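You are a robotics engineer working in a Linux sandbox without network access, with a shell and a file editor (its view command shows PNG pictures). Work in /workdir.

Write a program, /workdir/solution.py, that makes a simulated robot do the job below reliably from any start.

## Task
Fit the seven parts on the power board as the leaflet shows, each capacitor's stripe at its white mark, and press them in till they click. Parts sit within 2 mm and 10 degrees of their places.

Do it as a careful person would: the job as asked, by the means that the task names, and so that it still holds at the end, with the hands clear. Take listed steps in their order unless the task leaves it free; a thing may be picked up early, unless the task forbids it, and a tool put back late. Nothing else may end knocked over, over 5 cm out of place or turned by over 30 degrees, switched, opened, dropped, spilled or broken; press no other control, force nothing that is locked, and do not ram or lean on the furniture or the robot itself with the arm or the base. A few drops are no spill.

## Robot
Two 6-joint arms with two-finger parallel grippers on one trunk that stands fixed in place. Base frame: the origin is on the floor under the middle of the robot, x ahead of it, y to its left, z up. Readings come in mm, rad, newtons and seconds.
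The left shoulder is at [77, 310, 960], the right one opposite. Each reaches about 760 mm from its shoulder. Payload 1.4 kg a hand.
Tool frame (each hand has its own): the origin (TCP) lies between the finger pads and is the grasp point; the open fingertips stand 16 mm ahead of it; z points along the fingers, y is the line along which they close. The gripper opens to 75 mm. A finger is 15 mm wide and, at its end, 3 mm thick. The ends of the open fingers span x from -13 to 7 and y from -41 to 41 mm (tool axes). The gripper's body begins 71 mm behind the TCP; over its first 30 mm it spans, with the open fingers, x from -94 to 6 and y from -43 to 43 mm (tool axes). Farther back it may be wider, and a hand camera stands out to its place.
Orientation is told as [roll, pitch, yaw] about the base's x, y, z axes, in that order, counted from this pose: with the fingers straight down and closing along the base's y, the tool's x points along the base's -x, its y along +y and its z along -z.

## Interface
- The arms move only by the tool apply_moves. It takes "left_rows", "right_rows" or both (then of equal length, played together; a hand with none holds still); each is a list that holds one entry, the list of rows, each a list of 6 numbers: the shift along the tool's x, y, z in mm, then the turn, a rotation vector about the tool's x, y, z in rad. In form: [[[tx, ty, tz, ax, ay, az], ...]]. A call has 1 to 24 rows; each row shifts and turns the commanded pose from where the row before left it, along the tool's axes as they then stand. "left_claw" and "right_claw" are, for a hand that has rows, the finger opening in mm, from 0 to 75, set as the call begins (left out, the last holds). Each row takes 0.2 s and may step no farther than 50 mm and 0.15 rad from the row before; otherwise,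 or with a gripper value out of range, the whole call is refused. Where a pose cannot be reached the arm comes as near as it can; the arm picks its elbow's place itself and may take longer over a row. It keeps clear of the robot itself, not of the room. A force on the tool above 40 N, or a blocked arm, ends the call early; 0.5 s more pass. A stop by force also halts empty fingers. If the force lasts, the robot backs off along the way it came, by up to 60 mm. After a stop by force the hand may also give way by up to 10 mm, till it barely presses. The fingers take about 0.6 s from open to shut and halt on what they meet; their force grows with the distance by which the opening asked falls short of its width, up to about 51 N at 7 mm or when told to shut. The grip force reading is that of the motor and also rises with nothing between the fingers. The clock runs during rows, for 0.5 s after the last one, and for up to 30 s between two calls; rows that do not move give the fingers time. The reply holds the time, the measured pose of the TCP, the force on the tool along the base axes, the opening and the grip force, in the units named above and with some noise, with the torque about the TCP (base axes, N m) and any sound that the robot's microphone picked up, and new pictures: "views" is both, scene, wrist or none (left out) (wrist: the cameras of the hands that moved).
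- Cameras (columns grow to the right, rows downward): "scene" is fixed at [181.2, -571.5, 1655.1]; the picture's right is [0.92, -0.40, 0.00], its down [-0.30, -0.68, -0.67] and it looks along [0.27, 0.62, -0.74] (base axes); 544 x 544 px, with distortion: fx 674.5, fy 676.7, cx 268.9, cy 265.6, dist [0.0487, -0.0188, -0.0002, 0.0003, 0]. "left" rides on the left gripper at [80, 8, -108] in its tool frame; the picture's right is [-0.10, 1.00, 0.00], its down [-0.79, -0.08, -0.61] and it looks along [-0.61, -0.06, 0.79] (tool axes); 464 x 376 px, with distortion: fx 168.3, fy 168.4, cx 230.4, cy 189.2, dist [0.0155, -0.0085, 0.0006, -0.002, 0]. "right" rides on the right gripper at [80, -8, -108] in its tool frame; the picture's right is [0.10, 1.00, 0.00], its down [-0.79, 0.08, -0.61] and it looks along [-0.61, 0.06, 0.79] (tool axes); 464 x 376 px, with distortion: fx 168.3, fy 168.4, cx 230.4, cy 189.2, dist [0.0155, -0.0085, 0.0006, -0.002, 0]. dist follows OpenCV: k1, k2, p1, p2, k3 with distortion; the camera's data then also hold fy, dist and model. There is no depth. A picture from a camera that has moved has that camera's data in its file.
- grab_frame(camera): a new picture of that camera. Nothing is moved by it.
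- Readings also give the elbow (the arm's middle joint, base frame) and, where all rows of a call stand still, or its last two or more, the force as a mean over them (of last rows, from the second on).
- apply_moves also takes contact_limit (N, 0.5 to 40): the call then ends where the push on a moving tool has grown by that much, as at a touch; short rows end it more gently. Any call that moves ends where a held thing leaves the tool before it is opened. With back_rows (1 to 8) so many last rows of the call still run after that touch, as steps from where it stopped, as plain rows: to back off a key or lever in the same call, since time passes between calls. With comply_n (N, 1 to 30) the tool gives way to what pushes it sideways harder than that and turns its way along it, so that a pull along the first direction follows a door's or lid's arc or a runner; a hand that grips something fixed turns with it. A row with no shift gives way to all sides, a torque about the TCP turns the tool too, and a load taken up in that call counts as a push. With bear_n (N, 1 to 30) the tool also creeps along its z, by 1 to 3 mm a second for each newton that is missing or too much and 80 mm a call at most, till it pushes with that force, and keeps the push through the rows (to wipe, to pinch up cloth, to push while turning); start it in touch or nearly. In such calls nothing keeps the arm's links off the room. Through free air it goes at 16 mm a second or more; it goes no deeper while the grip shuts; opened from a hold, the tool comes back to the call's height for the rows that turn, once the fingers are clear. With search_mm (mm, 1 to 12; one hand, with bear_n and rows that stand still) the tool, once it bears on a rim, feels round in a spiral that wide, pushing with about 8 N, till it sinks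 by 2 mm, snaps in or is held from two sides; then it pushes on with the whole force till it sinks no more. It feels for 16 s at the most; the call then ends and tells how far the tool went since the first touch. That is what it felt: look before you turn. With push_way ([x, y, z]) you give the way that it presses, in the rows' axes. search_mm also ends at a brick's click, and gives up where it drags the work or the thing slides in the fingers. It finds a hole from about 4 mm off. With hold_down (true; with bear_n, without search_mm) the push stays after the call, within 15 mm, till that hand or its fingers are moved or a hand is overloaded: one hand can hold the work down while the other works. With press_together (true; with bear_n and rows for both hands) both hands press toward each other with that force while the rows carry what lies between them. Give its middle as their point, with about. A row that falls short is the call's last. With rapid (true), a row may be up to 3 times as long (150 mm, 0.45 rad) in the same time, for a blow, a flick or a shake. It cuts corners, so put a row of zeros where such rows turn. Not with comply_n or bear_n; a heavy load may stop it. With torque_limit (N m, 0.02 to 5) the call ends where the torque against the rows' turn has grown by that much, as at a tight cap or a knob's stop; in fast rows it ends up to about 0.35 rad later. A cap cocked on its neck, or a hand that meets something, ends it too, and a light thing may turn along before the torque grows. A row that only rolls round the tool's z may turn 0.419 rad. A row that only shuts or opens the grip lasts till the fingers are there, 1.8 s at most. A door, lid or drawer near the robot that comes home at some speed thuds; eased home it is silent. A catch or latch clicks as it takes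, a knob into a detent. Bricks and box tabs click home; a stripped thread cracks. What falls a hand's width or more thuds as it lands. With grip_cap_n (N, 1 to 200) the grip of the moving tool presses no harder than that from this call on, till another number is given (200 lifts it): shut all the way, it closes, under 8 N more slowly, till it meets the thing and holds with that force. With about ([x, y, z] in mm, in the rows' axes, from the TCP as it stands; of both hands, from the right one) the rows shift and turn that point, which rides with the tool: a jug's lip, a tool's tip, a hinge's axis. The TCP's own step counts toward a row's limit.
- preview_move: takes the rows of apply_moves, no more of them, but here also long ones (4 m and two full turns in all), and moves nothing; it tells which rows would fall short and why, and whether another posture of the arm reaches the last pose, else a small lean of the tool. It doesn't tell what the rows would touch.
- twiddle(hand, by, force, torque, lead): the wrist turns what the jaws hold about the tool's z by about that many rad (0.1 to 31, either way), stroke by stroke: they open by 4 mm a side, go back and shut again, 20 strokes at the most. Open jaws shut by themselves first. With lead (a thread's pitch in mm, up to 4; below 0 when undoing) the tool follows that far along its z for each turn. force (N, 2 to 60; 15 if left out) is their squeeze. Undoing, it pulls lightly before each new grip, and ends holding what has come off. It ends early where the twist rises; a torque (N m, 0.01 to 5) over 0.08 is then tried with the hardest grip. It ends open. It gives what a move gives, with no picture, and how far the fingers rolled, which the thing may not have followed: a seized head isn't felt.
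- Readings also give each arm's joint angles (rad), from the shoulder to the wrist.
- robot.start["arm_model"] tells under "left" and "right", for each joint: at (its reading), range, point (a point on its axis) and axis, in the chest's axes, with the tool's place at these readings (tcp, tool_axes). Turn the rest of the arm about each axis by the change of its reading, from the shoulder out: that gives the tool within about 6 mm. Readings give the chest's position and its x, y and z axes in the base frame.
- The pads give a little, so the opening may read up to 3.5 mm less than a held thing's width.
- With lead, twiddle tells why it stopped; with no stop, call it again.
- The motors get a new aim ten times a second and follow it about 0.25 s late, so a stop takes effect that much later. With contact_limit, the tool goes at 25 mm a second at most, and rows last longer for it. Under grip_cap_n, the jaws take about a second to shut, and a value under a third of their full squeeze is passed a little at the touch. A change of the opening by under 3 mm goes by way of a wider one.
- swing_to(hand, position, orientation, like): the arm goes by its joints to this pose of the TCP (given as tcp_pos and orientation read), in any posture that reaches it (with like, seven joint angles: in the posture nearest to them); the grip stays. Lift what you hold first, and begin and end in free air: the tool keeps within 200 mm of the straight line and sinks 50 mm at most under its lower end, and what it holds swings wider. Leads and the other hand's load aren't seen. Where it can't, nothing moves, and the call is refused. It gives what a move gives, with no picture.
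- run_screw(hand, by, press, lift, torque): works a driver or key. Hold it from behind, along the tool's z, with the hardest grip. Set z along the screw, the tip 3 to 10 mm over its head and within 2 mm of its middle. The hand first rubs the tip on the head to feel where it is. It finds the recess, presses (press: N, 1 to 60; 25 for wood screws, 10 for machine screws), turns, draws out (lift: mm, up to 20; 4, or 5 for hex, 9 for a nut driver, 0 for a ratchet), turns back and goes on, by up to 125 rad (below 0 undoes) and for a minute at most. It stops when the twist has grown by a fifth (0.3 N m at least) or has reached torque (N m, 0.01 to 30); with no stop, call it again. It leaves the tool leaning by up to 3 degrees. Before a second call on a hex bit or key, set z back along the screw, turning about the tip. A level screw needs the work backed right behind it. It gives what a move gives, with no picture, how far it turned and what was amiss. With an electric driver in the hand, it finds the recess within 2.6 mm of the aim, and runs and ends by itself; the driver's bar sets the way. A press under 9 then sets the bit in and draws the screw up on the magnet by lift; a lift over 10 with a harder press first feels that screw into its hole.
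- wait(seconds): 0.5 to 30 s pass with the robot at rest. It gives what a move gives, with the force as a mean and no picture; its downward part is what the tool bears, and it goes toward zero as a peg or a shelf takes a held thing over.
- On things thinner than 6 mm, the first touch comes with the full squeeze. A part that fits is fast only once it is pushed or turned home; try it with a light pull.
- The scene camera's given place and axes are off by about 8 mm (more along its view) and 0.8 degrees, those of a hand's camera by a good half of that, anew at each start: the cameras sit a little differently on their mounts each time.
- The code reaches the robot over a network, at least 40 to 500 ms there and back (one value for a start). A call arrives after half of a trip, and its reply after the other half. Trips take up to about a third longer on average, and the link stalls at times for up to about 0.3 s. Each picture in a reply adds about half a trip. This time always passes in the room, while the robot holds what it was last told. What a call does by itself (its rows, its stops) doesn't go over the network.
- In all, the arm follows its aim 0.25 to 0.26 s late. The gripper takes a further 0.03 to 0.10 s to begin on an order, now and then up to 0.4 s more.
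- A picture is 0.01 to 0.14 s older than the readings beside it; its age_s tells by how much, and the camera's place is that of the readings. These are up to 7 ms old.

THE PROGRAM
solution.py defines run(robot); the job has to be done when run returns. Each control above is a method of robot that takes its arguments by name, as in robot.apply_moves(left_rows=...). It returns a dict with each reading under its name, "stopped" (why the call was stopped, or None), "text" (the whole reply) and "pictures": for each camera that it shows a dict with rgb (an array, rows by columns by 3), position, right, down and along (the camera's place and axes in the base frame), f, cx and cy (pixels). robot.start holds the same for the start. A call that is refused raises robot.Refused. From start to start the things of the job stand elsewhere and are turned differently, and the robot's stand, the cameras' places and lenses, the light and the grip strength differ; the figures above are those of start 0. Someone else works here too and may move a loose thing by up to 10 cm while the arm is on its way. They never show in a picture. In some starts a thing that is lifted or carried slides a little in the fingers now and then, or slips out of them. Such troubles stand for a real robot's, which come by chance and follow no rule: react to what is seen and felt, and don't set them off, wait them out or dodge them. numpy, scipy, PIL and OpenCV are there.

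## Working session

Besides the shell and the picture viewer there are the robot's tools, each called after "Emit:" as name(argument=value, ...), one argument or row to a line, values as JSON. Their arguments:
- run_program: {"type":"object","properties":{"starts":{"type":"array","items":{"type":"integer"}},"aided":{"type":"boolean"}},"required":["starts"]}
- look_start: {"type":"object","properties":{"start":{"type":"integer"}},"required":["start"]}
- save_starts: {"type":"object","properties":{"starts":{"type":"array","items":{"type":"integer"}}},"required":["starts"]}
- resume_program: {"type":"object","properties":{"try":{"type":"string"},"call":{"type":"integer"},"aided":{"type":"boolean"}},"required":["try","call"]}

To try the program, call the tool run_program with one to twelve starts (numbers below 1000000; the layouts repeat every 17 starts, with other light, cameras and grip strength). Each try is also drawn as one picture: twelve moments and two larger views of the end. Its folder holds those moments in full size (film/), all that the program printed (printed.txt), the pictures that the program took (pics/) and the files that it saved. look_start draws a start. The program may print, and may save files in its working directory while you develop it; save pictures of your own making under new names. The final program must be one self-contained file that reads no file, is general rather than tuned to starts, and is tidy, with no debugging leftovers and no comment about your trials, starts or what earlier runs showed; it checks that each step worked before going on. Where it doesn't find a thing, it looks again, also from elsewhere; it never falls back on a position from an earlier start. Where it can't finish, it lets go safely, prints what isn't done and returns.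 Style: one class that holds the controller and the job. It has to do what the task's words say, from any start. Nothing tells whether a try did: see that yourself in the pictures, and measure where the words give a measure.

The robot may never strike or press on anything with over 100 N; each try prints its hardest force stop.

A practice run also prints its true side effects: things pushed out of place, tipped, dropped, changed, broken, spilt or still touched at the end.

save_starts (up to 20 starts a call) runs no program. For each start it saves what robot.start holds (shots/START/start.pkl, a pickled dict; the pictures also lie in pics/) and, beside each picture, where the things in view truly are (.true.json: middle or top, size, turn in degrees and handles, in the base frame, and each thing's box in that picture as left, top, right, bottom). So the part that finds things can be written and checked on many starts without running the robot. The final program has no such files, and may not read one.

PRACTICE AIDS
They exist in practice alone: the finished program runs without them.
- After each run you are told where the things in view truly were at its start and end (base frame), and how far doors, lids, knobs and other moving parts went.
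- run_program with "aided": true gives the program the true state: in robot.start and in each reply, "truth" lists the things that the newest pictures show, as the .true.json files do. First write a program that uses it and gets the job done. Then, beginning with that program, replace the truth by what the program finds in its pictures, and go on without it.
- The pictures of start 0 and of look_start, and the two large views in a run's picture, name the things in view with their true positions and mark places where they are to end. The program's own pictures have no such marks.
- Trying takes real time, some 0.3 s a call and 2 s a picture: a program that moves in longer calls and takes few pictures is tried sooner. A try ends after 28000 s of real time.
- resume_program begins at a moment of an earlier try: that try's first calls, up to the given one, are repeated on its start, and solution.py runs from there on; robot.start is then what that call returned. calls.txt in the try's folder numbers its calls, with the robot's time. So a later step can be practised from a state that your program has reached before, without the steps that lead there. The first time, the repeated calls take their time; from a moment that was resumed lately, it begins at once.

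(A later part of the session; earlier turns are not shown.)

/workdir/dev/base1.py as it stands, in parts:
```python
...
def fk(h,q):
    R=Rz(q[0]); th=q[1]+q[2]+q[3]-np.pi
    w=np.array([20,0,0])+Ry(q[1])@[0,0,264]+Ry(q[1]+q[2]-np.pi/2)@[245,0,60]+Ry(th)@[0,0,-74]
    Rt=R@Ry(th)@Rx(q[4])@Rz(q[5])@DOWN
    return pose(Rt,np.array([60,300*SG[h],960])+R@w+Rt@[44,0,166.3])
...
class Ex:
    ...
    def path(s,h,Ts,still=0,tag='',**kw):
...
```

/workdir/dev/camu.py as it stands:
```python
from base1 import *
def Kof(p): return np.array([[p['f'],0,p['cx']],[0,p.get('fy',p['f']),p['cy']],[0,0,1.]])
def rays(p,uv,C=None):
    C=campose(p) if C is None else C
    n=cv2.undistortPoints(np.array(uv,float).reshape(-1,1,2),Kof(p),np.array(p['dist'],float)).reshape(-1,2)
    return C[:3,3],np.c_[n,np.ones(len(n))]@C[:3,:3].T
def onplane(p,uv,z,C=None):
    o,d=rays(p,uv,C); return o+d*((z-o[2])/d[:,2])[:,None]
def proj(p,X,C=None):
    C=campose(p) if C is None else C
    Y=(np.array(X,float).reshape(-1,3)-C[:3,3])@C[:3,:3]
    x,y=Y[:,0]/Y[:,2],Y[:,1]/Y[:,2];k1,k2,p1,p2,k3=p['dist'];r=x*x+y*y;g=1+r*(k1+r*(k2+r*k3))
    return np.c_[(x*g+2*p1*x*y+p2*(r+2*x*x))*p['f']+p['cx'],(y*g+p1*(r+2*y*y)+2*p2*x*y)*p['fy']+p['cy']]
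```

```bash
cd /workdir; cat dev/t10.py; cat dev/t8.py; cat dev/mont.py; ls runs/008_start67 runs/008_start67/pics runs/003_start0/pics | head -80; cat shots/16/pics/*scene.true.json | head -c 3000; ls shots/16 shots/16/pics
```

```text
import sys; sys.path.insert(0,'dev')
from camu import *
from scipy.optimize import least_squares
out=pickle.load(open('dev/cal7.pkl','rb'))
def rx(a):c,s=np.cos(a),np.sin(a);return np.array([[1,0,0],[0,c,-s],[0,s,c]])
def ry(a):c,s=np.cos(a),np.sin(a);return np.array([[c,0,s],[0,1,0],[-s,0,c]])
def rz(a):c,s=np.cos(a),np.sin(a);return np.array([[c,-s,0],[s,c,0],[0,0,1]])
def chain(h,q):
    R=rz(q[0]);th=q[1]+q[2]+q[3]-np.pi;b=np.array([60,300*SG[h],960.])
    s=b+R@[20,0,0];e=s+R@ry(q[1])@[0,0,264];w5=e+R@ry(q[1]+q[2]-np.pi/2)@[245,0,60];w=w5+R@ry(th)@[0,0,-74]
    Rt=R@ry(th)@rx(q[4])@rz(q[5])@DOWN
    return [b,s,e,w5,w,w],[R[:,2],R[:,1],R[:,1],R[:,1],(R@ry(th))[:,0],-Rt[:,2]],pose(Rt,w+Rt@[44,0,166.3])
def torque(h,q):
    P,A,T=chain(h,q)
    M=[(1,1.4,(P[1]+P[2])/2),(2,1.0,(P[2]+P[3])/2),(3,.45,P[3]*.3+P[4]*.7),(4,.35,P[4]+T[:3,2]*10),(5,.55,P[4]+T[:3,:3]@[8,0,75])]
    return np.array([sum(np.cross(c-P[j],[0,0,-9.81e-3*m])@A[j] for k,m,c in M if k>=j) for j in range(6)])
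def fit(st,terms,show=False):
    V=[o for o in out[st]];pre=[]
    for h,M,q,Cr,C,s,qc,w in V:
        q=ik(h,M) if ik(h,M) is not None else q
        pre.append((h,q,torque(h,q),np.sign(qc-q),inv(M)@Cr,C))
    X={h:pose(Rot.from_matrix([p[4][:3,:3] for p in pre if p[0]==h]).mean().as_matrix(),np.mean([p[4][:3,3] for p in pre if p[0]==h],0)) for h in SG}
    sig=np.r_[[.03]*6,[8]*3,[.01]*3,[.01]*6,[.01]*6,[.01]*6,[3]*3,[.01]*3]
    on=np.r_[[1]*12,[terms[0]]*6,[terms[1]]*6,[terms[2]]*6,[terms[3]]*6]
    def res(x,raw=False):
        B=pose(rz(-np.pi/2+x[2]*.01),[431+x[0],x[1],791.6]);r=[]
        for h,q,tau,sg,_,C in pre:
            a=x[3:39] if h=='left' else x[39:];a=a*sig*on
            T=chain(h,q+a[:6]+a[12:18]*tau+a[18:24]*sg+a[24:30]*np.tanh(tau/.1))[2]
            b=np.array([60,300*SG[h],960.]);Rb=cv2.Rodrigues(a[33:36])[0];T=pose(Rb,b-Rb@b+a[30:33])@T
            E=T@X[h]@pose(cv2.Rodrigues(a[9:12])[0],a[6:9])@inv(C)
            r.append(np.r_[E[:3,3]-B[:3,3],cv2.Rodrigues(E[:3,:3]@B[:3,:3].T)[0].ravel()/D])
        r=np.array(r)
        return r if raw else np.r_[(r/[.4,.4,.4,.15,.15,.15]).ravel(),x[3:],x[:3]*.01]
    x=np.zeros(75)
    for it in range(3):
        r=res(x);J=np.array([(res(x+1e-3*e)-r)/1e-3 for e in np.eye(75)]).T;x=x-np.linalg.lstsq(J,r,rcond=None)[0]
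    r=res(x,True);print(st,terms,'rms',np.sqrt((r**2).mean(0)),'board',x[:3])
    if show:
        for h,a in (('L',x[3:39]),('R',x[39:])):
            a=a*sig*on;print('  ',h,'off',a[:6]/D,'cam',a[6:9],a[9:12]/D,'\n      comp',a[12:18]/D,'dirplay',a[18:24]/D,'gravplay',a[24:30]/D,'base',a[30:33],a[33:]/D)
for st in (8,25): fit(st,(1,1,0,1),True)
fit(25,(0,1,0,1))
import sys; sys.path.insert(0,'dev')
from bfit import *
tex=G(drawboard(P0),1.0)
t0=cv2.resize(tex,(140,100),interpolation=cv2.INTER_AREA)[6:-6,6:-6];t0=G(t0,1.2)-G(t0,4)
def coarse(p,C0):
    best=(-1,)
    for dz in (-10,0,10):
      for a in (-6,-3,0,3,6):
        C=pose(Rz(a*D),[0,0,dz])@C0
        o,_=ortho(p,C,1,100,80);o=o[:,:,2].astype(np.float32);o=G(o,1.2)-G(o,4)
        s=cv2.matchTemplate(np.clip(o,-8,20),t0,cv2.TM_CCOEFF_NORMED);iy,ix=np.unravel_index(s.argmax(),s.shape)
        C[:2,3]-=[ix-36,36-iy]
        if s.max()>best[0]:best=(s.max(),C)
    return best[1]
out={}
for st in (8,25,42,59):
    L=pickle.load(open(f'runs/007_start{st}/log.pkl','rb'));out[st]=[]
    for r in L:
        if r['tag']!='board':continue
        for h,p in r['pictures'].items():
            C0=inv(pose(Rz(-90*D),[431,0,791.6]))@campose(p)
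            try: C,q=align(p,coarse(p,C0),tex,sig=(5,3,2,1.2,.7),half=(64,38))
            except Exception as e: C,q=C0,0
            out[st].append((h,rd(r,h),qread(r,h),campose(p),C,q,ik(h,r['cmd'][h]),r[h+'_grip_width']))
    print(st,np.array([o[5] for o in out[st]]))
pickle.dump(out,open('dev/cal7.pkl','wb'))
import sys,cv2,numpy as np
def mont(ims,cols,scale=1,labels=None,interp=cv2.INTER_CUBIC):
    ims=[cv2.resize(i,None,fx=scale,fy=scale,interpolation=interp) if scale!=1 else i.copy() for i in ims]
    H=max(i.shape[0] for i in ims);W=max(i.shape[1] for i in ims)
    rows=(len(ims)+cols-1)//cols
    M=np.zeros((rows*H,cols*W,3),np.uint8)
    for k,i in enumerate(ims):
        if i.ndim==2:i=cv2.cvtColor(i,cv2.COLOR_GRAY2BGR)
        if labels: cv2.putText(i,str(labels[k]),(3,14),0,0.45,(0,255,255),1,cv2.LINE_AA)
        M[k//cols*H:k//cols*H+i.shape[0],k%cols*W:k%cols*W+i.shape[1]]=i
    return M
if __name__=='__main__':
    out,cols,scale=sys.argv[1],int(sys.argv[2]),float(sys.argv[3])
    fs=sys.argv[4:]
    cv2.imwrite(out,mont([cv2.imread(f) for f in fs],cols,scale,[f.split('/')[-1][:-4] for f in fs]))
runs/003_start0/pics:
000_left.json
000_left.png
000_right.json
000_right.png
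000_scene.json
000_scene.png
001_right.json
001_right.png
001_scene.json
001_scene.png
002_right.json
002_right.png
002_scene.json
002_scene.png
003_right.json
003_right.png
004_right.json
004_right.png
007_right.json
007_right.png
007_scene.json
007_scene.png
008_right.json
008_right.png
008_scene.json
008_scene.png
009_right.json
009_right.png
009_scene.json
009_scene.png
010_right.json
010_right.png
010_scene.json
010_scene.png

runs/008_start67:
calls.txt
film
film.png
log.pkl
out.txt
pics
printed.txt
rec.pkl
solution.py

runs/008_start67/pics:
000_left.json
000_left.png
000_right.json
000_right.png
000_scene.json
000_scene.png
017_right.json
017_right.png
017_scene.json
017_scene.png
036_right.json
036_right.png
036_scene.json
036_scene.png
{"time_s": 0.0, "things": [{"name": "barrel jack", "centre": [494.0, -244.0, 779.0], "size": [22.0, 13.0, 16.0], "yaw": -76.0, "tilt": 0, "foot_top_z": [771.0, 787.0], "box": [335, 401, 353, 419]}, {"name": "ring choke", "centre": [507.0, 200.0, 786.0], "size": [22.0, 14.0, 29.0], "yaw": -84.0, "tilt": 0, "foot_top_z": [771.0, 800.0], "box": [217, 187, 228, 202]}, {"name": "small capacitor", "centre": [351.0, -279.0, 785.0], "size": [13.0, 13.0, 26.0], "yaw": -76.0, "tilt": 0, "foot_top_z": [771.0, 798.0], "box": [260, 472, 270, 487]}, {"name": "small capacitor", "centre": [394.0, -268.0, 785.0], "size": [13.0, 13.0, 26.0], "yaw": 14.0, "tilt": 0, "foot_top_z": [771.0, 798.0], "box": [285, 449, 295, 464]}, {"name": "transformer", "centre": [562.0, 205.0, 786.0], "size": [30.0, 26.0, 30.0], "yaw": -84.0, "tilt": 0, "foot_top_z": [771.0, 801.0], "box": [240, 170, 260, 193]}, {"name": "heat sink", "centre": [621.0, 211.0, 788.0], "size": [24.0, 15.0, 32.0], "yaw": -84.0, "tilt": 0, "foot_top_z": [771.0, 804.0], "box": [273, 156, 285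, 177]}, {"name": "large capacitor", "centre": [443.0, -256.0, 790.0], "size": [22.0, 22.0, 36.0], "yaw": -166.0, "tilt": 0, "foot_top_z": [771.0, 808.0], "box": [309, 419, 326, 443]}, {"name": "right parts block", "centre": [423.0, -261.0, 768.0], "size": [56.0, 200.0, 16.0], "yaw": -76.0, "tilt": 0, "foot_top_z": [760.0, 776.0], "box": [237, 386, 372, 515]}, {"name": "left parts block", "centre": [562.0, 205.0, 768.0], "size": [56.0, 200.0, 16.0], "yaw": -84.0, "tilt": 0, "foot_top_z": [760.0, 776.0], "box": [194, 155, 304, 216]}]}shots/16:
pics
start.pkl

shots/16/pics:
000_left.json
000_left.png
000_left.true.json
000_right.json
000_right.png
000_right.true.json
000_scene.json
000_scene.png
000_scene.true.json
```

View /workdir/start0/pics/000_scene.png

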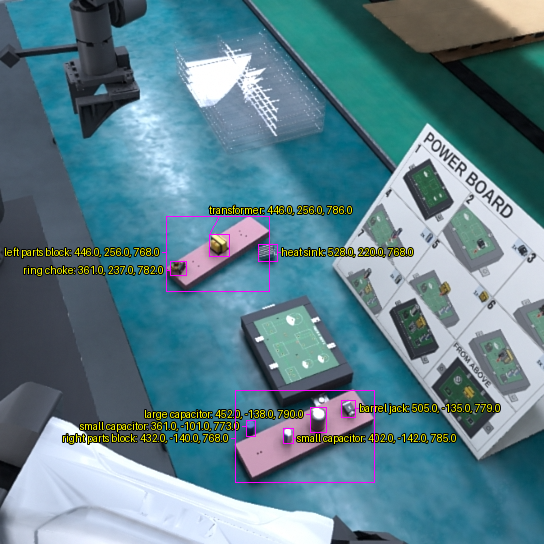

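```bash
cd /workdir; cat > dev/lay.py <<'E'
import json,glob,pickle
ab={'barrel jack':'J','ring choke':'K','small capacitor':'s','transformer':'T','heat sink':'H','large capacitor':'L','right parts block':'BR','left parts block':'BL'}
for s in range(17):
    th={}
    for f in glob.glob(f'shots/{s}/pics/*.true.json'):
        for t in json.load(open(f))['things']: th[(t['name'],tuple(t['centre']))]=t
    print(s,' '.join(f"{ab.get(t['name'],t['name'])}({t['centre'][0]:.0f},{t['centre'][1]:.0f},{t['centre'][2]:.0f} y{t['yaw']:.0f}"+(f" t{t['tilt']}" if t['tilt'] else '')+')' for t in sorted(th.values(),key=lambda t:t['name']) if t['name'] in ab))
E
python3 dev/lay.py; python3 dev/mont.py /tmp/m.png 3 1.3 runs/003_start0/pics/00[1-48-9]_right.png
```

```text
0 J(505,-135,779 y-86) H(528,220,768 y-111 t108) L(452,-138,790 y-176) BL(446,256,768 y-70) BR(432,-140,768 y-86) K(361,237,782 y45 t95) s(361,-101,773 y-94 t180) s(402,-142,785 y4) T(446,256,786 y-70)
1 J(504,-186,779 y-68) H(517,168,788 y-78) L(454,-205,790 y-158) BL(459,156,768 y-78) BR(436,-213,768 y-68) K(425,163,782 y-66 t95) s(366,-240,785 y-68) s(391,-148,767 y-1 t90) T(459,156,786 y-78)
2 J(510,-281,767 y-157 t90) H(633,166,783 y-173 t90) L(445,-239,790 y-162) BL(554,210,768 y-110) BR(426,-245,768 y-72) K(523,292,766 y35 t95) s(355,-268,785 y-72) s(398,-254,785 y18) T(554,210,786 y-110)
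3 J(548,-123,779 y-70) H(436,271,788 y-79) L(498,-141,790 y-160) BL(377,259,768 y-79) BR(479,-148,768 y-70) K(289,302,766 y76 t95) s(409,-174,785 y-70) s(451,-158,785 y20) T(377,259,786 y-79)
4 J(606,-194,784 y-172) H(389,191,788 y-115) L(560,-201,790 y-162) BL(335,216,768 y-115) BR(541,-208,768 y-72) K(280,240,782 y-24 t95) s(470,-231,785 y-72) s(513,-217,785 y18) T(335,216,786 y-115)
5 J(475,-124,783 y107 t35) H(310,208,768 y85 t108) L(423,-136,790 y-177) BL(448,240,768 y-69) BR(404,-137,768 y-87) K(517,281,782 y-50 t95) s(332,-116,783 y80 t90) s(368,-147,783 y39 t90) T(448,240,786 y-69)
6 J(525,-209,779 y-95) H(563,241,768 y-13 t108) L(494,-151,778 y-91 t180) BL(440,290,768 y-107) BR(452,-202,768 y-95) K(387,306,786 y-107) s(320,-187,766 y-81 t90) s(422,-199,785 y-5) T(440,290,786 y-107)
7 J(467,-93,768 y10 t180) H(373,231,788 y-100) L(440,-138,790 y-170) BL(314,241,768 y-100) BR(420,-142,768 y-80) K(264,241,782 y153 t95) s(346,-154,785 y-80) s(391,-159,782 y-125 t90) T(314,241,786 y-100)
8 J(465,-184,779 y-67) H(501,143,783 y-117 t90) L(416,-204,790 y-157) BL(441,153,768 y-90) BR(398,-211,768 y-67) K(386,153,786 y-90) s(341,-245,782 y113 t90) s(370,-223,785 y23) T(441,153,786 y-90)
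9 J(496,-263,783 y-138 t90) H(569,230,788 y-75) L(446,-219,790 y154) BL(511,214,768 y-75) BR(428,-210,768 y-116) K(458,200,786 y-75) s(360,-177,785 y-116) s(401,-197,785 y-26) T(511,214,786 y-75)
10 J(451,-185,779 y-65) H(421,254,783 y-177 t90) L(454,-258,771 y97 t90) BL(394,241,768 y-60) BR(385,-216,768 y-65) K(347,213,786 y-60) s(317,-248,785 y-65) s(358,-229,785 y25) T(394,240,786 y-61)
11 J(642,-187,783 y24 t90) H(480,289,788 y-63) L(590,-179,790 y176) BL(427,262,768 y-63) K(354,227,782 y-171 t95) s(496,-172,785 y-94) s(541,-175,785 y-4) T(427,262,786 y-63)
12 J(424,-266,779 y-62) H(387,94,783 y75 t90) L(370,-294,787 y-45 t90) BL(322,92,768 y-82) BR(359,-300,768 y-62) K(270,83,782 y-11 t95) s(278,-334,782 y-9 t90) s(317,-314,783 y-73 t90) T(322,92,786 y-82)
13 J(651,-208,779 y-118) H(501,376,769 y-113 t90) L(570,-215,779 y68 t122) BL(397,293,768 y-75) K(344,281,782 y24 t95) s(520,-138,785 y-118) s(560,-160,785 y-28) T(397,293,786 y-75)
14 J(605,-231,779 y-110) H(368,157,768 y76 t108) L(557,-224,787 y-1 t90) BL(324,237,768 y-106) BR(536,-207,768 y-110) K(248,264,782 y-1 t95) s(454,-161,782 y-48 t90) s(541,-152,766 y-60 t90) T(324,237,786 y-106)
15 J(614,-239,768 y-159 t180) H(486,361,783 y9 t90) L(548,-209,790 y-159) BL(421,291,768 y-58) K(375,261,786 y-58) s(460,-243,785 y-69) s(523,-225,782 y-154 t90) T(421,291,786 y-58)
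16 J(494,-244,779 y-76) H(621,211,788 y-84) L(443,-256,790 y-166) BL(562,205,768 y-84) BR(423,-261,768 y-76) K(507,200,786 y-84) s(351,-279,785 y-76) s(394,-268,785 y14) T(562,205,786 y-84)
```

View /tmp/m.png

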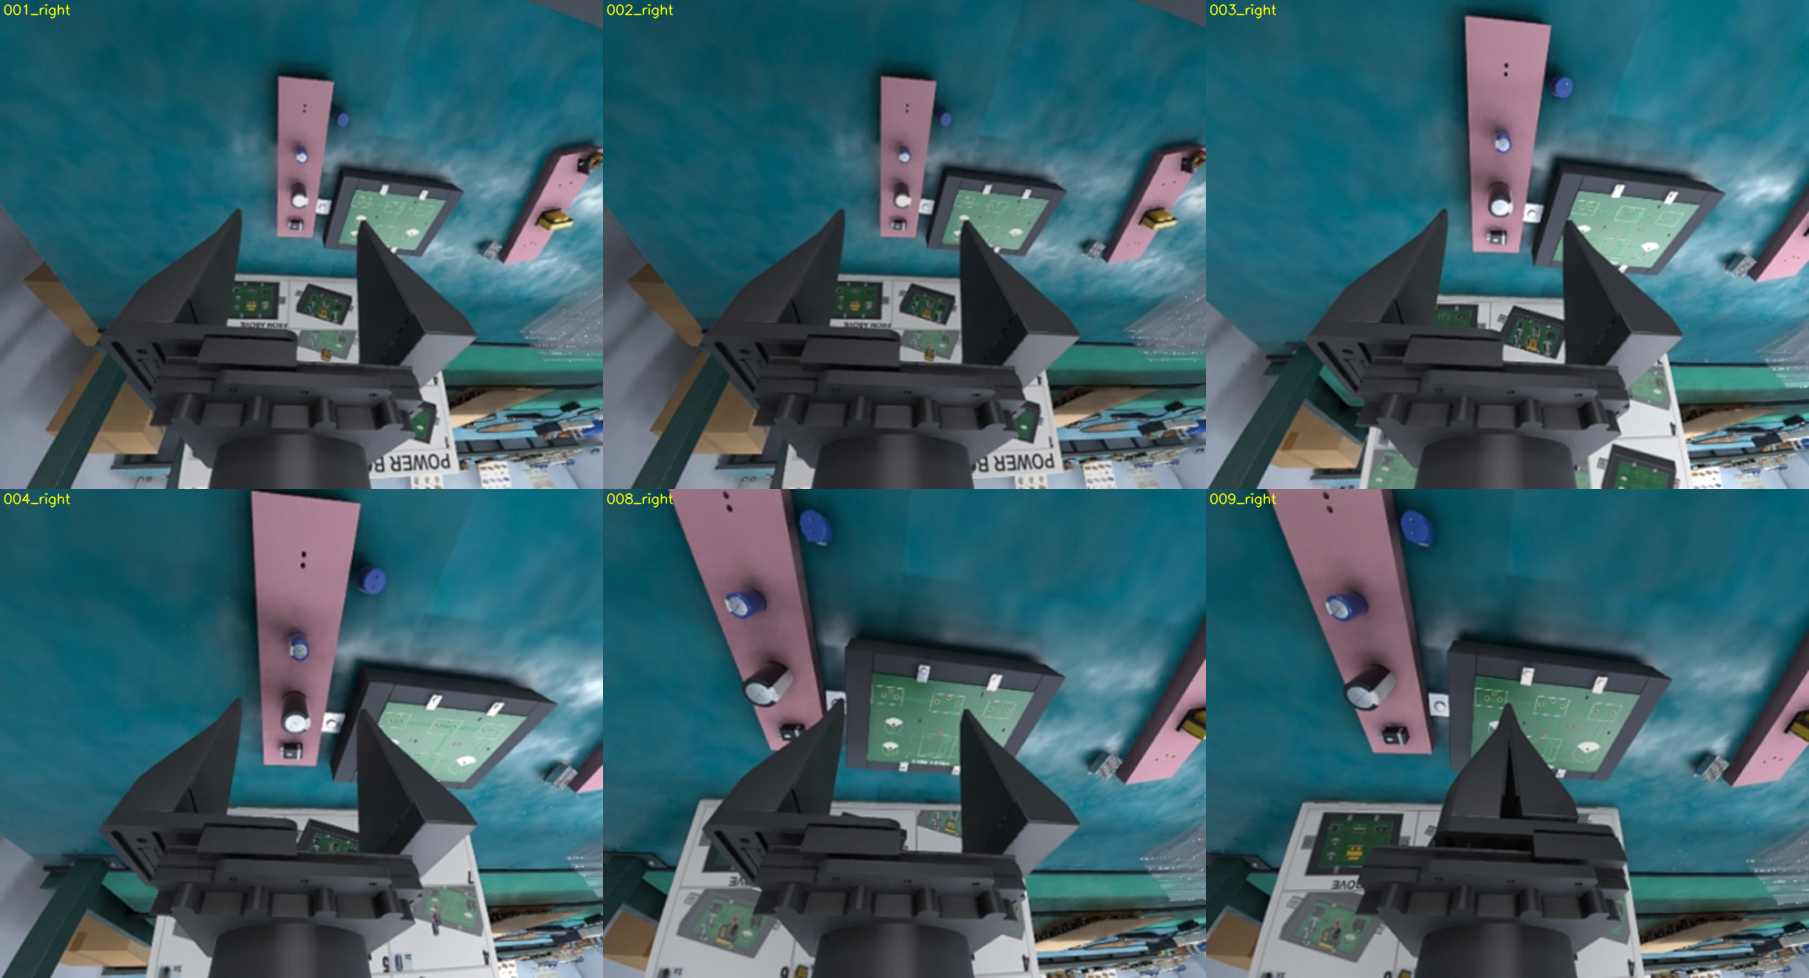

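```bash
cd /workdir; cat > dev/t11.py <<'E'
import sys; sys.path.insert(0,'dev')
from base1 import *
DB=np.array([.006,.014,.009,.007,.008,.008])
for st in (16,84):
    rec=pickle.load(open(f'runs/008_start{st}/rec.pkl','rb'))
    A=np.array([r[1] for r in rec])*1000;M=np.array([r[2]-r[0] for r in rec])*1000
    print('start',st)
    for j in range(6):
        a=A[:,j];m=M[:,j]
        print(' J',j,'idle sd %.2f max %.1f'%(m[a==0].std(),abs(m[a==0]).max()))
        o=np.argsort(a[a!=0]);print('   ',' '.join('%.0f:%.1f'%(x,y) for x,y in zip(a[a!=0][o],m[a!=0][o])))
rec=pickle.load(open('runs/008_start33/rec.pkl','rb'))
for m in range(4):
    E=np.array([r[3]-r[2] for r in rec if r[0]==m])*1000
    X=np.array([fk('right',r[3])[:3,3]-fk('right',r[2])[:3,3] for r in rec if r[0]==m])
    print('dither',m,E.mean(0),E.std(0),X.mean(0),X.std(0))
E
python3 dev/t11.py; tail -5 runs/008_start33/calls.txt | cut -c1-200;  tail -3 runs/008_start16/calls.txt | cut -c1-200
```

```text
start 16
 J 0 idle sd 1.75 max 5.2
    -17:-3.3 -16:-5.0 -16:-0.9 -16:0.8 -15:-1.4 -13:1.9 -13:-1.1 -12:-0.2 -12:0.8 -12:0.1 -12:-0.8 -12:-0.7 -10:-0.4 -10:-0.4 -10:1.0 -10:-0.1 -8:0.4 -8:-0.1 -8:1.1 -8:-1.1 -7:-0.7 -7:-1.7 -6:1.4 -6:-1.3 -6:2.0 -5:-1.3 -5:0.5 6:0.6 6:-0.3 6:-1.5 6:0.5 8:1.1 9:-4.4 9:0.7 10:-0.8 11:4.5 11:-0.1 11:-0.5 12:0.1 13:1.4 15:-1.5 15:2.8 15:-0.6 15:1.6 16:3.9 16:1.9 17:2.8 17:-0.3 18:1.8 18:1.4 18:-0.8
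 J 1 idle sd 1.06 max 3.7
    -42:-8.2 -41:-10.7 -41:-6.4 -41:-6.6 -38:-9.9 -37:-4.1 -36:-5.0 -35:-8.2 -34:-0.5 -33:-2.3 -33:-6.1 -33:0.7 -31:-1.1 -31:-3.6 -30:-3.0 -29:-2.4 -29:-2.0 -28:-0.3 -27:0.9 -27:0.2 -25:-0.9 -25:-1.3 -25:-0.0 -21:0.1 -20:0.3 -19:-0.3 -19:-0.1 -19:0.7 -18:-4.4 -18:-0.2 -16:2.2 -16:-1.2 -15:1.0 -15:0.4 -14:2.2 -13:-0.5 -13:0.3 -12:-0.3 -11:1.7 12:0.2 13:-0.4 18:-0.2 19:-0.5 26:2.5 28:14.8 29:6.9 32:7.5 34:11.6 37:14.3 37:9.0 39:16.4 40:11.3
 J 2 idle sd 1.84 max 6.9
    -26:-1.3 -26:-13.5 -26:0.1 -24:-8.4 -24:-8.7 -22:-3.5 -22:-1.4 -22:1.7 -22:-3.2 -22:-6.3 -21:-6.0 -20:-0.8 -20:-1.7 -20:-0.2 -19:-6.3 -19:-4.6 -19:-1.4 -17:2.8 -15:-1.7 -14:2.1 -14:1.5 -12:-4.0 -12:-2.7 -11:-0.0 -11:5.7 -10:0.1 -9:-4.5 -9:0.3 9:1.2 9:1.7 10:1.5 10:-0.8 11:-0.6 11:5.8 12:5.1 13:1.4 14:-0.2 14:-0.3 16:4.2 18:4.9 18:0.0 19:-7.4 20:-1.7 20:16.7 21:6.1 21:6.1 22:0.9 23:1.4 24:1.7 25:4.8 26:15.4 26:11.3 26:2.0 27:17.5 27:3.8
 J 3 idle sd 2.27 max 8.2
    -21:0.5 -21:-5.7 -20:-0.2 -20:-7.0 -20:-7.2 -20:-5.2 -18:1.7 -18:-0.4 -18:-1.2 -18:-6.3 -18:-8.0 -17:-2.1 -16:-0.5 -16:-6.8 -16:0.4 -15:-3.0 -14:0.6 -14:0.7 -14:0.6 -14:-7.3 -14:-4.4 -13:-8.2 -13:-2.7 -13:-10.3 -13:2.1 -12:1.2 -11:-1.5 -10:-2.8 -10:-1.6 -10:-7.9 -10:-1.6 -10:3.3 -8:0.2 -8:2.1 -7:-2.6 -6:0.1 13:2.7 13:4.4 15:9.0 16:3.1 16:9.4 16:7.2 18:7.7 18:6.3 19:-0.3 19:2.7 19:5.9 20:8.2 20:5.7 20:6.2
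 J 4 idle sd 1.10 max 2.9
    -23:-3.7 -22:-4.9 -21:-5.2 -21:-4.9 -20:-2.9 -20:-4.6 -20:-7.4 -20:-5.6 -19:-4.7 -18:-1.5 -17:-2.0 -17:-2.9 -16:-2.0 -16:-4.4 -16:-4.3 -15:-6.3 -14:-1.7 -13:-4.2 -13:1.2 -11:-3.2 -11:-1.4 -10:-2.2 -10:0.3 -9:0.9 -9:-1.9 -8:-1.9 -7:0.2 -7:2.2 -6:-0.9 7:0.1 7:1.0 8:0.9 8:1.9 9:-0.1 9:0.7 9:0.0 10:0.8 10:-0.4 11:1.7 11:-0.3 12:-1.2 12:0.1 13:-3.7 13:3.8 13:2.1 13:0.7 13:-0.1 14:4.1 14:4.1 15:2.0 15:1.8 16:4.0 17:5.3 17:-0.2 19:2.2 19:4.9 19:3.8 21:5.9 22:3.2 22:5.0 23:6.4 23:2.9
 J 5 idle sd 1.12 max 2.7
    -24:-4.7 -24:-1.6 -23:-5.2 -23:-6.1 -22:-5.3 -21:-6.9 -20:-3.8 -17:-4.5 -17:-3.5 -16:0.5 -16:-4.4 -16:-4.0 -15:-0.5 -14:-2.6 -14:-2.8 -13:-5.8 -12:-0.7 -11:-0.9 -10:-1.8 -9:0.2 -9:-0.2 -8:-1.0 -8:1.7 -7:-2.0 -7:-2.9 6:-0.3 7:0.4 7:2.7 8:1.4 9:-0.7 9:-0.7 11:4.6 11:1.3 11:0.2 12:-0.2 12:0.5 13:2.5 13:4.2 13:2.0 14:0.7 14:1.1 14:-1.2 15:3.1 15:2.0 16:3.0 17:1.5 19:3.3 20:4.6 21:5.4 21:0.3 23:0.7 23:2.9 24:6.0
start 84
 J 0 idle sd 1.64 max 4.7
    -18:-3.0 -18:-2.8 -18:-4.1 -18:-7.2 -18:-4.3 -17:-8.6 -17:-5.4 -16:-5.2 -15:-5.0 -15:-5.6 -14:-2.2 -14:-5.3 -13:-0.9 -13:-5.2 -12:-0.6 -11:-0.2 -10:0.1 -8:-0.0 -7:-2.4 -6:1.0 -5:1.8 -5:-0.1 5:-0.8 6:-0.1 7:1.1 8:-0.7 8:-1.4 9:1.2 10:0.2 10:0.8 11:0.1 11:-4.1 11:0.9 12:0.7 12:-0.4 13:2.4 13:5.5 13:4.0 13:2.5 13:1.6 14:-0.0 14:5.1 14:-0.6 14:3.3 15:1.3 15:0.2 16:4.6 16:4.0 17:3.4 17:6.4 18:5.8 18:6.1
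 J 1 idle sd 0.79 max 2.5
    -41:-15.5 -40:-17.7 -38:-8.2 -37:-15.0 -37:-15.4 -36:-11.0 -34:-10.2 -33:-10.8 -33:-2.3 -32:-8.2 -32:-6.4 -32:-10.9 -32:-6.4 -30:-2.3 -30:-6.1 -29:0.2 -29:-7.6 -28:-6.6 -26:-5.8 -25:-5.3 -25:0.3 -24:-3.2 -22:-5.4 -21:-0.6 -21:-1.2 -21:0.4 -19:0.6 -19:0.4 -19:-1.3 -19:-0.3 -19:0.7 -17:0.1 -14:0.3 -14:-0.1 -14:0.6 -14:0.0 -13:-1.0 -13:0.0 -13:-0.7 -12:1.8 -12:-0.2 18:4.8 19:-0.1 19:2.6 21:5.0 22:5.1 23:14.1 24:14.2 29:16.4 32:17.8 36:20.5 36:24.0 37:15.9 38:14.8 39:16.8 39:19.8 42:23.5
 J 2 idle sd 1.95 max 5.9
    -27:-3.5 -27:-10.5 -26:-9.7 -26:-5.5 -26:-3.2 -26:-4.1 -26:-10.8 -25:-2.7 -25:-1.9 -25:-1.8 -24:3.5 -24:-1.3 -23:-5.6 -23:-0.4 -23:1.1 -23:-2.0 -23:-7.2 -22:0.3 -22:-1.0 -21:-11.9 -21:-2.5 -20:-4.2 -20:-4.5 -20:1.7 -20:-1.5 -19:-1.7 -18:-5.0 -18:1.5 -16:-5.7 -15:1.6 -14:0.7 -14:-6.3 -14:-1.4 -14:-3.6 -13:0.2 -12:2.7 -12:1.9 -11:-2.4 -11:4.4 -10:-0.7 -10:-0.4 -9:2.0 8:9.0 8:0.2 9:3.2 11:2.0 14:-0.1 14:8.0 21:15.9 21:12.8 24:12.4 26:1.6
 J 3 idle sd 2.71 max 9.4
    -21:-7.5 -16:-8.5 -12:-5.8 -11:-2.1 -8:-4.0 6:0.8 6:-0.8 6:-2.1 6:3.9 7:1.3 7:0.1 7:-0.9 8:-2.3 8:-2.5 8:3.6 9:-6.4 9:1.1 9:2.3 10:-6.6 10:-1.1 11:-1.3 11:-5.8 11:3.4 11:-1.9 12:1.4 12:-2.5 12:-5.0 13:4.1 13:6.4 13:3.1 14:-0.4 14:3.2 14:-6.6 14:3.6 15:2.3 15:3.2 15:1.6 15:0.5 15:1.1 15:-2.7 16:1.0 16:-4.3 16:3.2 17:6.2 17:-1.6 18:-3.7 18:7.2 18:-0.5 18:-0.8 18:1.1 19:2.4 19:-0.2 19:-0.0 19:1.1 19:5.9 19:6.3 20:-0.0 20:5.8 20:-3.4 20:2.1 21:4.7
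 J 4 idle sd 1.43 max 4.5
    -23:-7.4 -21:-5.5 -20:-2.9 -19:-8.0 -18:-4.3 -18:-2.6 -17:-3.0 -15:-2.0 -14:-3.4 -13:-7.2 -13:-4.0 -10:-1.0 -9:-1.4 -9:-1.1 -9:-5.4 -8:-3.0 7:2.1 7:-0.2 8:1.5 8:-3.2 8:1.2 8:-1.7 9:2.3 9:1.1 10:1.0 10:-0.7 12:1.9 12:-1.1 12:1.5 12:-0.4 12:2.7 13:3.2 15:0.6 15:2.2 15:3.7 15:1.4 15:4.7 16:0.8 16:6.7 16:5.3 17:4.3 17:2.1 18:3.7 18:0.8 19:5.0 20:2.4 20:2.7 22:-1.9 22:4.3 22:4.4 23:4.6 23:5.1 24:3.5
 J 5 idle sd 1.17 max 3.0
    -23:-11.7 -22:-7.5 -20:-5.5 -19:-2.9 -19:-4.0 -18:-2.5 -18:-6.7 -18:-2.8 -17:-3.8 -17:-2.7 -16:-4.3 -15:-5.0 -15:-3.6 -15:-4.3 -15:-2.2 -11:-5.0 -11:0.4 -11:-1.4 -11:-4.6 -9:0.4 -9:-0.8 -8:-3.8 -8:-6.6 -7:-2.2 -7:-0.9 -7:-1.9 -7:-0.8 -7:0.8 8:1.0 8:-0.9 8:1.0 9:0.3 10:-0.2 11:2.3 11:1.2 11:3.8 12:5.6 14:2.7 15:3.6 15:6.3 16:2.0 16:2.2 17:2.3 17:3.9 17:5.6 18:4.5 18:6.3 20:2.9 20:3.9 20:7.3 21:4.5 22:7.2 22:2.7 23:10.1 23:8.0 23:4.4 24:8.3 24:5.9
dither 0 [-0.45 -2.54  6.51 -2.71  0.21  0.91] [3.21 4.22 8.38 4.68 1.82 3.28] [-0.93 -0.72 -0.65] [1.56 1.3  1.62]
dither 1 [-0.63 -3.81  6.62 -3.66  0.22 -0.52] [3.01 5.18 9.17 5.55 1.72 3.15] [-0.66 -0.59 -0.17] [1.32 1.33 1.39]
dither 2 [-0.51 -2.07  6.63 -4.15  0.02 -0.61] [2.08 3.8  5.73 4.2  1.33 2.23] [-0.69 -0.58 -0.84] [0.97 1.   1.22]
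dither 3 [-0.54 -3.1   7.47 -0.57  0.7   1.02] [2.23 5.92 9.09 4.62 1.97 2.76] [-1.63 -1.05 -0.72] [1.47 1.05 1.67]
63 168.8 s apply_moves
64 171.2 s apply_moves
65 174.0 s apply_moves
66 176.8 s apply_moves
67 179.6 s apply_moves
111 158.7 s apply_moves
112 160.2 s apply_moves
113 161.6 s apply_moves
```

```bash
cd /workdir; python3 dev/mont.py /tmp/m.png 2 1.6 runs/008_start67/pics/0{17,36}_{right,scene}.png; cut -c1-220 runs/008_start50/out.txt | head -70
```

```text
home left t 1.5 cmd [300. 300. 950.] err [ 1.3  2.8 -0.2] [0.27 0.12 0.27] F [0.2, 0.4, 0.8] w 74.9 0.1  
home right t 2.8 cmd [ 300. -300.  950.] err [1.5 3.5 0.2] [0.32 0.18 0.23] F [0.0, 0.5, -0.1] w 74.8 0.0  
 right t 6.2 cmd [400. -60. 830.] err [ 0.1 -2.1  4. ] [ 0.49 -0.5   0.21] F [-0.9, -0.5, -0.3] w 0.1 41.5  
press right t 8.1 cmd [400. -60. 795.] err [4.1 1.  6.8] [ 0.6  -0.69  0.21] F [0.2, 0.2, 0.2] w 0.1 41.4  
    dq [ 3.81 11.58  9.88 -5.49 -2.4  -7.31] M [0.02, 0.01, 0.01]
press right t 9.5 cmd [400. -60. 788.] err [3.1 0.8 6.1] [ 0.57 -0.64  0.21] F [0.2, -0.7, 0.7] w 0.1 41.4  
    dq [ 2.94 13.42  3.46 -1.92 -2.39 -6.43] M [0.0, 0.0, 0.01]
press right t 10.8 cmd [400. -60. 781.] err [ 2.5 -0.1  6.3] [ 0.57 -0.64  0.21] F [-0.2, -0.5, 0.4] w 0.1 41.5  
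    dq [ 3.83 17.84 -3.77  0.91 -2.48 -7.32] M [-0.02, -0.01, 0.01]
press right t 12.2 cmd [400. -60. 774.] err [2.8 0.6 6.4] [ 0.57 -0.64  0.21] F [0.2, 0.1, 0.3] w 0.1 41.1  
    dq [ 2.92 16.08 -0.09 -1.02 -2.39 -6.41] M [-0.01, 0.03, 0.01]
press right t 13.5 cmd [400. -60. 767.] err [3.2 0.7 9.8] [ 0.57 -0.64  0.21] F [-0.1, -0.1, 3.7] w 0.1 40.9  
    dq [  3.25  21.54   4.91 -11.49  -2.42  -6.74] M [0.0, 0.01, -0.03]
press right t 14.9 cmd [400. -60. 760.] err [ 3.2  0.6 16.3] [ 0.57 -0.64  0.21] F [0.2, -0.4, 8.1] w 0.1 41.5  
    dq [  3.43  34.79   9.26 -29.08  -2.44  -6.92] M [-0.06, 0.05, -0.02]
press right t 16.2 cmd [400. -60. 753.] err [ 3.2  0.7 22.7] [ 0.52 -0.67  0.21] F [-0.4, -1.1, 10.5] w 0.1 41.4  
    dq [  2.88  47.82  13.62 -46.55  -1.38  -6.37] M [-0.05, 0.1, 0.0]
press right t 17.6 cmd [400. -60. 746.] err [ 3.   0.8 29.3] [ 0.52 -0.67  0.21] F [-1.2, -1.7, 11.4] w 0.1 41.6  
    dq [  2.44  62.29  16.17 -63.57  -1.34  -5.93] M [-0.03, 0.11, 0.0]
press right t 18.9 cmd [400. -60. 739.] err [ 3.   0.8 35.9] [ 0.52 -0.67  0.21] F [-1.7, -1.2, 15.6] w 0.1 41.2  
    dq [  2.44  76.8   18.65 -80.56  -1.34  -5.93] M [-0.05, 0.15, 0.04]
press right t 20.3 cmd [400. -60. 732.] err [ 3.1  0.8 42.3] [ 0.52 -0.67  0.21] F [-1.9, -1.8, 18.4] w 0.1 41.4  
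    dq [  2.57  91.04  20.72 -96.87  -1.35  -6.06] M [-0.1, 0.08, 0.01]
press right t 21.6 cmd [400. -60. 732.] err [ 3.1  0.8 42.3] [ 0.52 -0.67  0.21] F [-1.8, -1.7, 18.0] w 0.1 41.6  
    dq [  2.57  91.04  20.72 -96.87  -1.35  -6.06] M [-0.14, 0.13, 0.01]
press right t 23.4 cmd [400. -60. 760.] err [ 3.4  0.5 16.1] [ 0.52 -0.67  0.21] F [-0.4, -0.3, 7.6] w 0.1 41.3  
    dq [  3.5   33.97   9.92 -28.99  -1.45  -6.99] M [-0.01, 0.04, 0.01]
press right t 25.2 cmd [400. -60. 790.] err [ -4.3  -5.2 -10.7] [-0.7   1.2   0.19] F [-0.6, -0.8, 0.0] w 0.1 41.2  
    dq [  4.61 -18.21 -16.4   10.48  -2.56  -7.84] M [-0.01, -0.01, -0.03]
press right t 27.2 cmd [400. -60. 830.] err [-2.5 -4.  -8.8] [-0.5   0.86  0.19] F [-0.6, 0.6, -0.7] w 0.1 41.4  
    dq [  4.48 -12.11 -17.48  12.43  -2.01  -7.75] M [-0.02, -0.02, 0.03]
pre right t 28.8 cmd [400. -60. 790.] err [ 2.4 -0.2  6.6] [ 0.65 -0.67  0.22] F [-0.6, 0.0, 0.5] w 0.1 41.3  
bear8 right t 31.2 cmd [400. -60. 790.] err [  2.6   0.  -13.7] [ 0.49 -0.62  0.21] F [-0.2, -0.4, 5.8] w 0.1 41.6  
bear20 right t 33.5 cmd [400. -60. 790.] err [  2.7  -0.3 -15.4] [ 0.49 -0.62  0.21] F [-0.2, -1.1, 17.3] w 0.1 41.2  
after right t 34.9 cmd [400. -60. 790.] err [  2.5  -0.2 -15.5] [ 0.49 -0.62  0.21] F [-2.3, -1.9, 16.5] w 0.1 41.6  
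up right t 36.7 cmd [400. -60. 830.] err [  2.6  -0.4 -52.9] [ 0.49 -0.62  0.21] F [0.7, 0.6, 2.2] w 0.1 42.7  
swung right t 38.8 cmd [400. -60. 830.] err [-2.5 -3.5 -7.9] [-0.44  0.76  0.31] F [0.4, -0.3, -0.2] w 0.1 41.3  
contact right t 42.4 cmd [400. -60. 750.] err [ 3.8  0.4 27.4] [ 0.55 -0.72  0.21] F [-0.3, 0.2, 0.4] w 0.1 42.2 stopped in row 7 (right hand): the force on the tool changed by as much as was asked; the commanded pose no
up50 right t 44.0 cmd [400. -60. 800.] err [-1.4 -3.4 18.2] [-0.09  0.16  0.19] F [-0.2, 0.2, -0.2] w 0.1 41.2  
 right t 46.9 cmd [400. -60. 830.] err [-0.  -1.9 -4.3] [-0.52  1.   -0.01] F [0.7, 1.4, -0.6] w 0.1 41.7  
press right t 49.1 cmd [400. -60. 795.] err [2.9 0.7 5. ] [ 0.41 -0.32  0.02] F [0.5, -0.2, 0.3] w 0.1 41.9  
    dq [ 4.23  8.72  8.09 -7.97 -4.58 -2.72] M [-0.01, 0.01, 0.01]
press right t 50.5 cmd [400. -60. 788.] err [2.9 1.  5.2] [ 0.37 -0.34  0.11] F [0.4, -0.6, 0.9] w 0.1 41.6  
    dq [ 3.38  9.08  8.74 -9.02 -4.16 -3.71] M [0.0, 0.04, -0.04]
press right t 51.8 cmd [400. -60. 781.] err [2.1 0.6 5.7] [ 0.37 -0.34  0.11] F [-0.1, 0.1, 1.2] w 0.1 42.0  
    dq [ 3.   13.31  4.41 -8.93 -3.97 -3.38] M [-0.01, 0.0, -0.03]
press right t 53.2 cmd [400. -60. 774.] err [2.1 0.6 7. ] [ 0.37 -0.34  0.11] F [-0.3, -0.6, 3.3] w 0.1 42.1  
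    dq [  3.    17.24   4.87 -13.33  -3.97  -3.38] M [0.0, 0.05, 0.03]
press right t 54.5 cmd [400. -60. 767.] err [ 2.2  0.8 13.6] [ 0.37 -0.34  0.11] F [-3.1, -2.3, 8.3] w 0.1 41.2  
    dq [  2.72  35.41   9.94 -36.58  -3.83  -3.14] M [-0.01, 0.1, 0.02]
press right t 55.9 cmd [400. -60. 760.] err [ 2.3  0.7 20. ] [ 0.37 -0.34  0.11] F [-5.7, -3.9, 12.7] w 0.1 40.8  
    dq [  3.1   53.99  13.24 -58.45  -4.02  -3.46] M [-0.04, 0.12, -0.01]
press right t 57.3 cmd [400. -60. 753.] err [ 2.1  0.7 26.1] [ 0.37 -0.34  0.11] F [-7.5, -5.5, 18.7] w 0.1 41.5  
    dq [  2.78  72.71  14.67 -78.61  -3.86  -3.19] M [-0.06, 0.12, -0.02]
press right t 58.7 cmd [400. -60. 746.] err [ 2.3  0.7 32.6] [ 0.37 -0.34  0.11] F [-9.6, -6.3, 24.3] w 0.1 41.6  
    dq [   3.1    92.05   17.23 -100.49   -4.02   -3.46] M [-0.07, 0.18, -0.01]
press right t 60.0 cmd [400. -60. 739.] err [ 2.3  0.9 39. ] [ 0.33 -0.37  0.08] F [-13.0, -9.5, 29.6] w 0.1 41.4  
    dq [   2.22  111.59   18.85 -121.78   -2.57   -2.7 ] M [-0.09, 0.22, 0.0]
press right t 61.4 cmd [400. -60. 732.] err [ 1.2 -0.4 42. ] [0.1  0.03 0.02] F [-12.9, -8.3, 32.7] w 0.1 41.2  
    dq [   3.56  123.79   18.   -141.08   -3.43   -2.6 ] M [-0.11, 0.22, 0.0]
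press right t 62.8 cmd [400. -60. 732.] err [ 1.2 -0.4 42. ] [ 0.01 -0.02 -0.03] F [-13.5, -8.8, 32.7] w 0.1 41.4  
    dq [   2.67  123.68   18.23 -141.42   -1.     -1.82] M [-0.14, 0.19, 0.0]
press right t 64.6 cmd [400. -60. 760.] err [ 2.4  0.5 19.6] [ 0.33 -0.37  0.08] F [-5.3, -4.9, 16.6] w 0.1 41.5  
    dq [  3.25  52.94  12.87 -57.11  -3.09  -3.59] M [-0.05, 0.12, 0.0]
press right t 66.4 cmd [400. -60. 790.] err [-1.5 -2.7 -7.8] [-0.3   0.53  0.02] F [-0.3, 0.0, -0.5] w 0.1 41.2  
    dq [  4.07 -17.49  -7.91  15.03  -3.13  -3.37] M [0.0, -0.04, 0.0]
press right t 68.4 cmd [400. -60. 830.] err [-2.6 -3.1 -9.4] [-0.53  0.72  0.02] F [-0.3, 0.0, -0.3] w 0.1 41.6  
    dq [  2.66 -17.08 -13.47  15.    -1.36  -2.76] M [-0.01, -0.02, 0.01]
pre right t 69.9 cmd [400. -60. 790.] err [2.3 0.8 4.9] [ 0.38 -0.47  0.08] F [0.3, 0.3, 0.4] w 0.1 41.8  
bear8 right t 72.3 cmd [400. -60. 790.] err [ 2.4  0.8 -9.6] [ 0.38 -0.47  0.08] F [-2.6, -2.5, 9.9] w 0.1 41.5  
```

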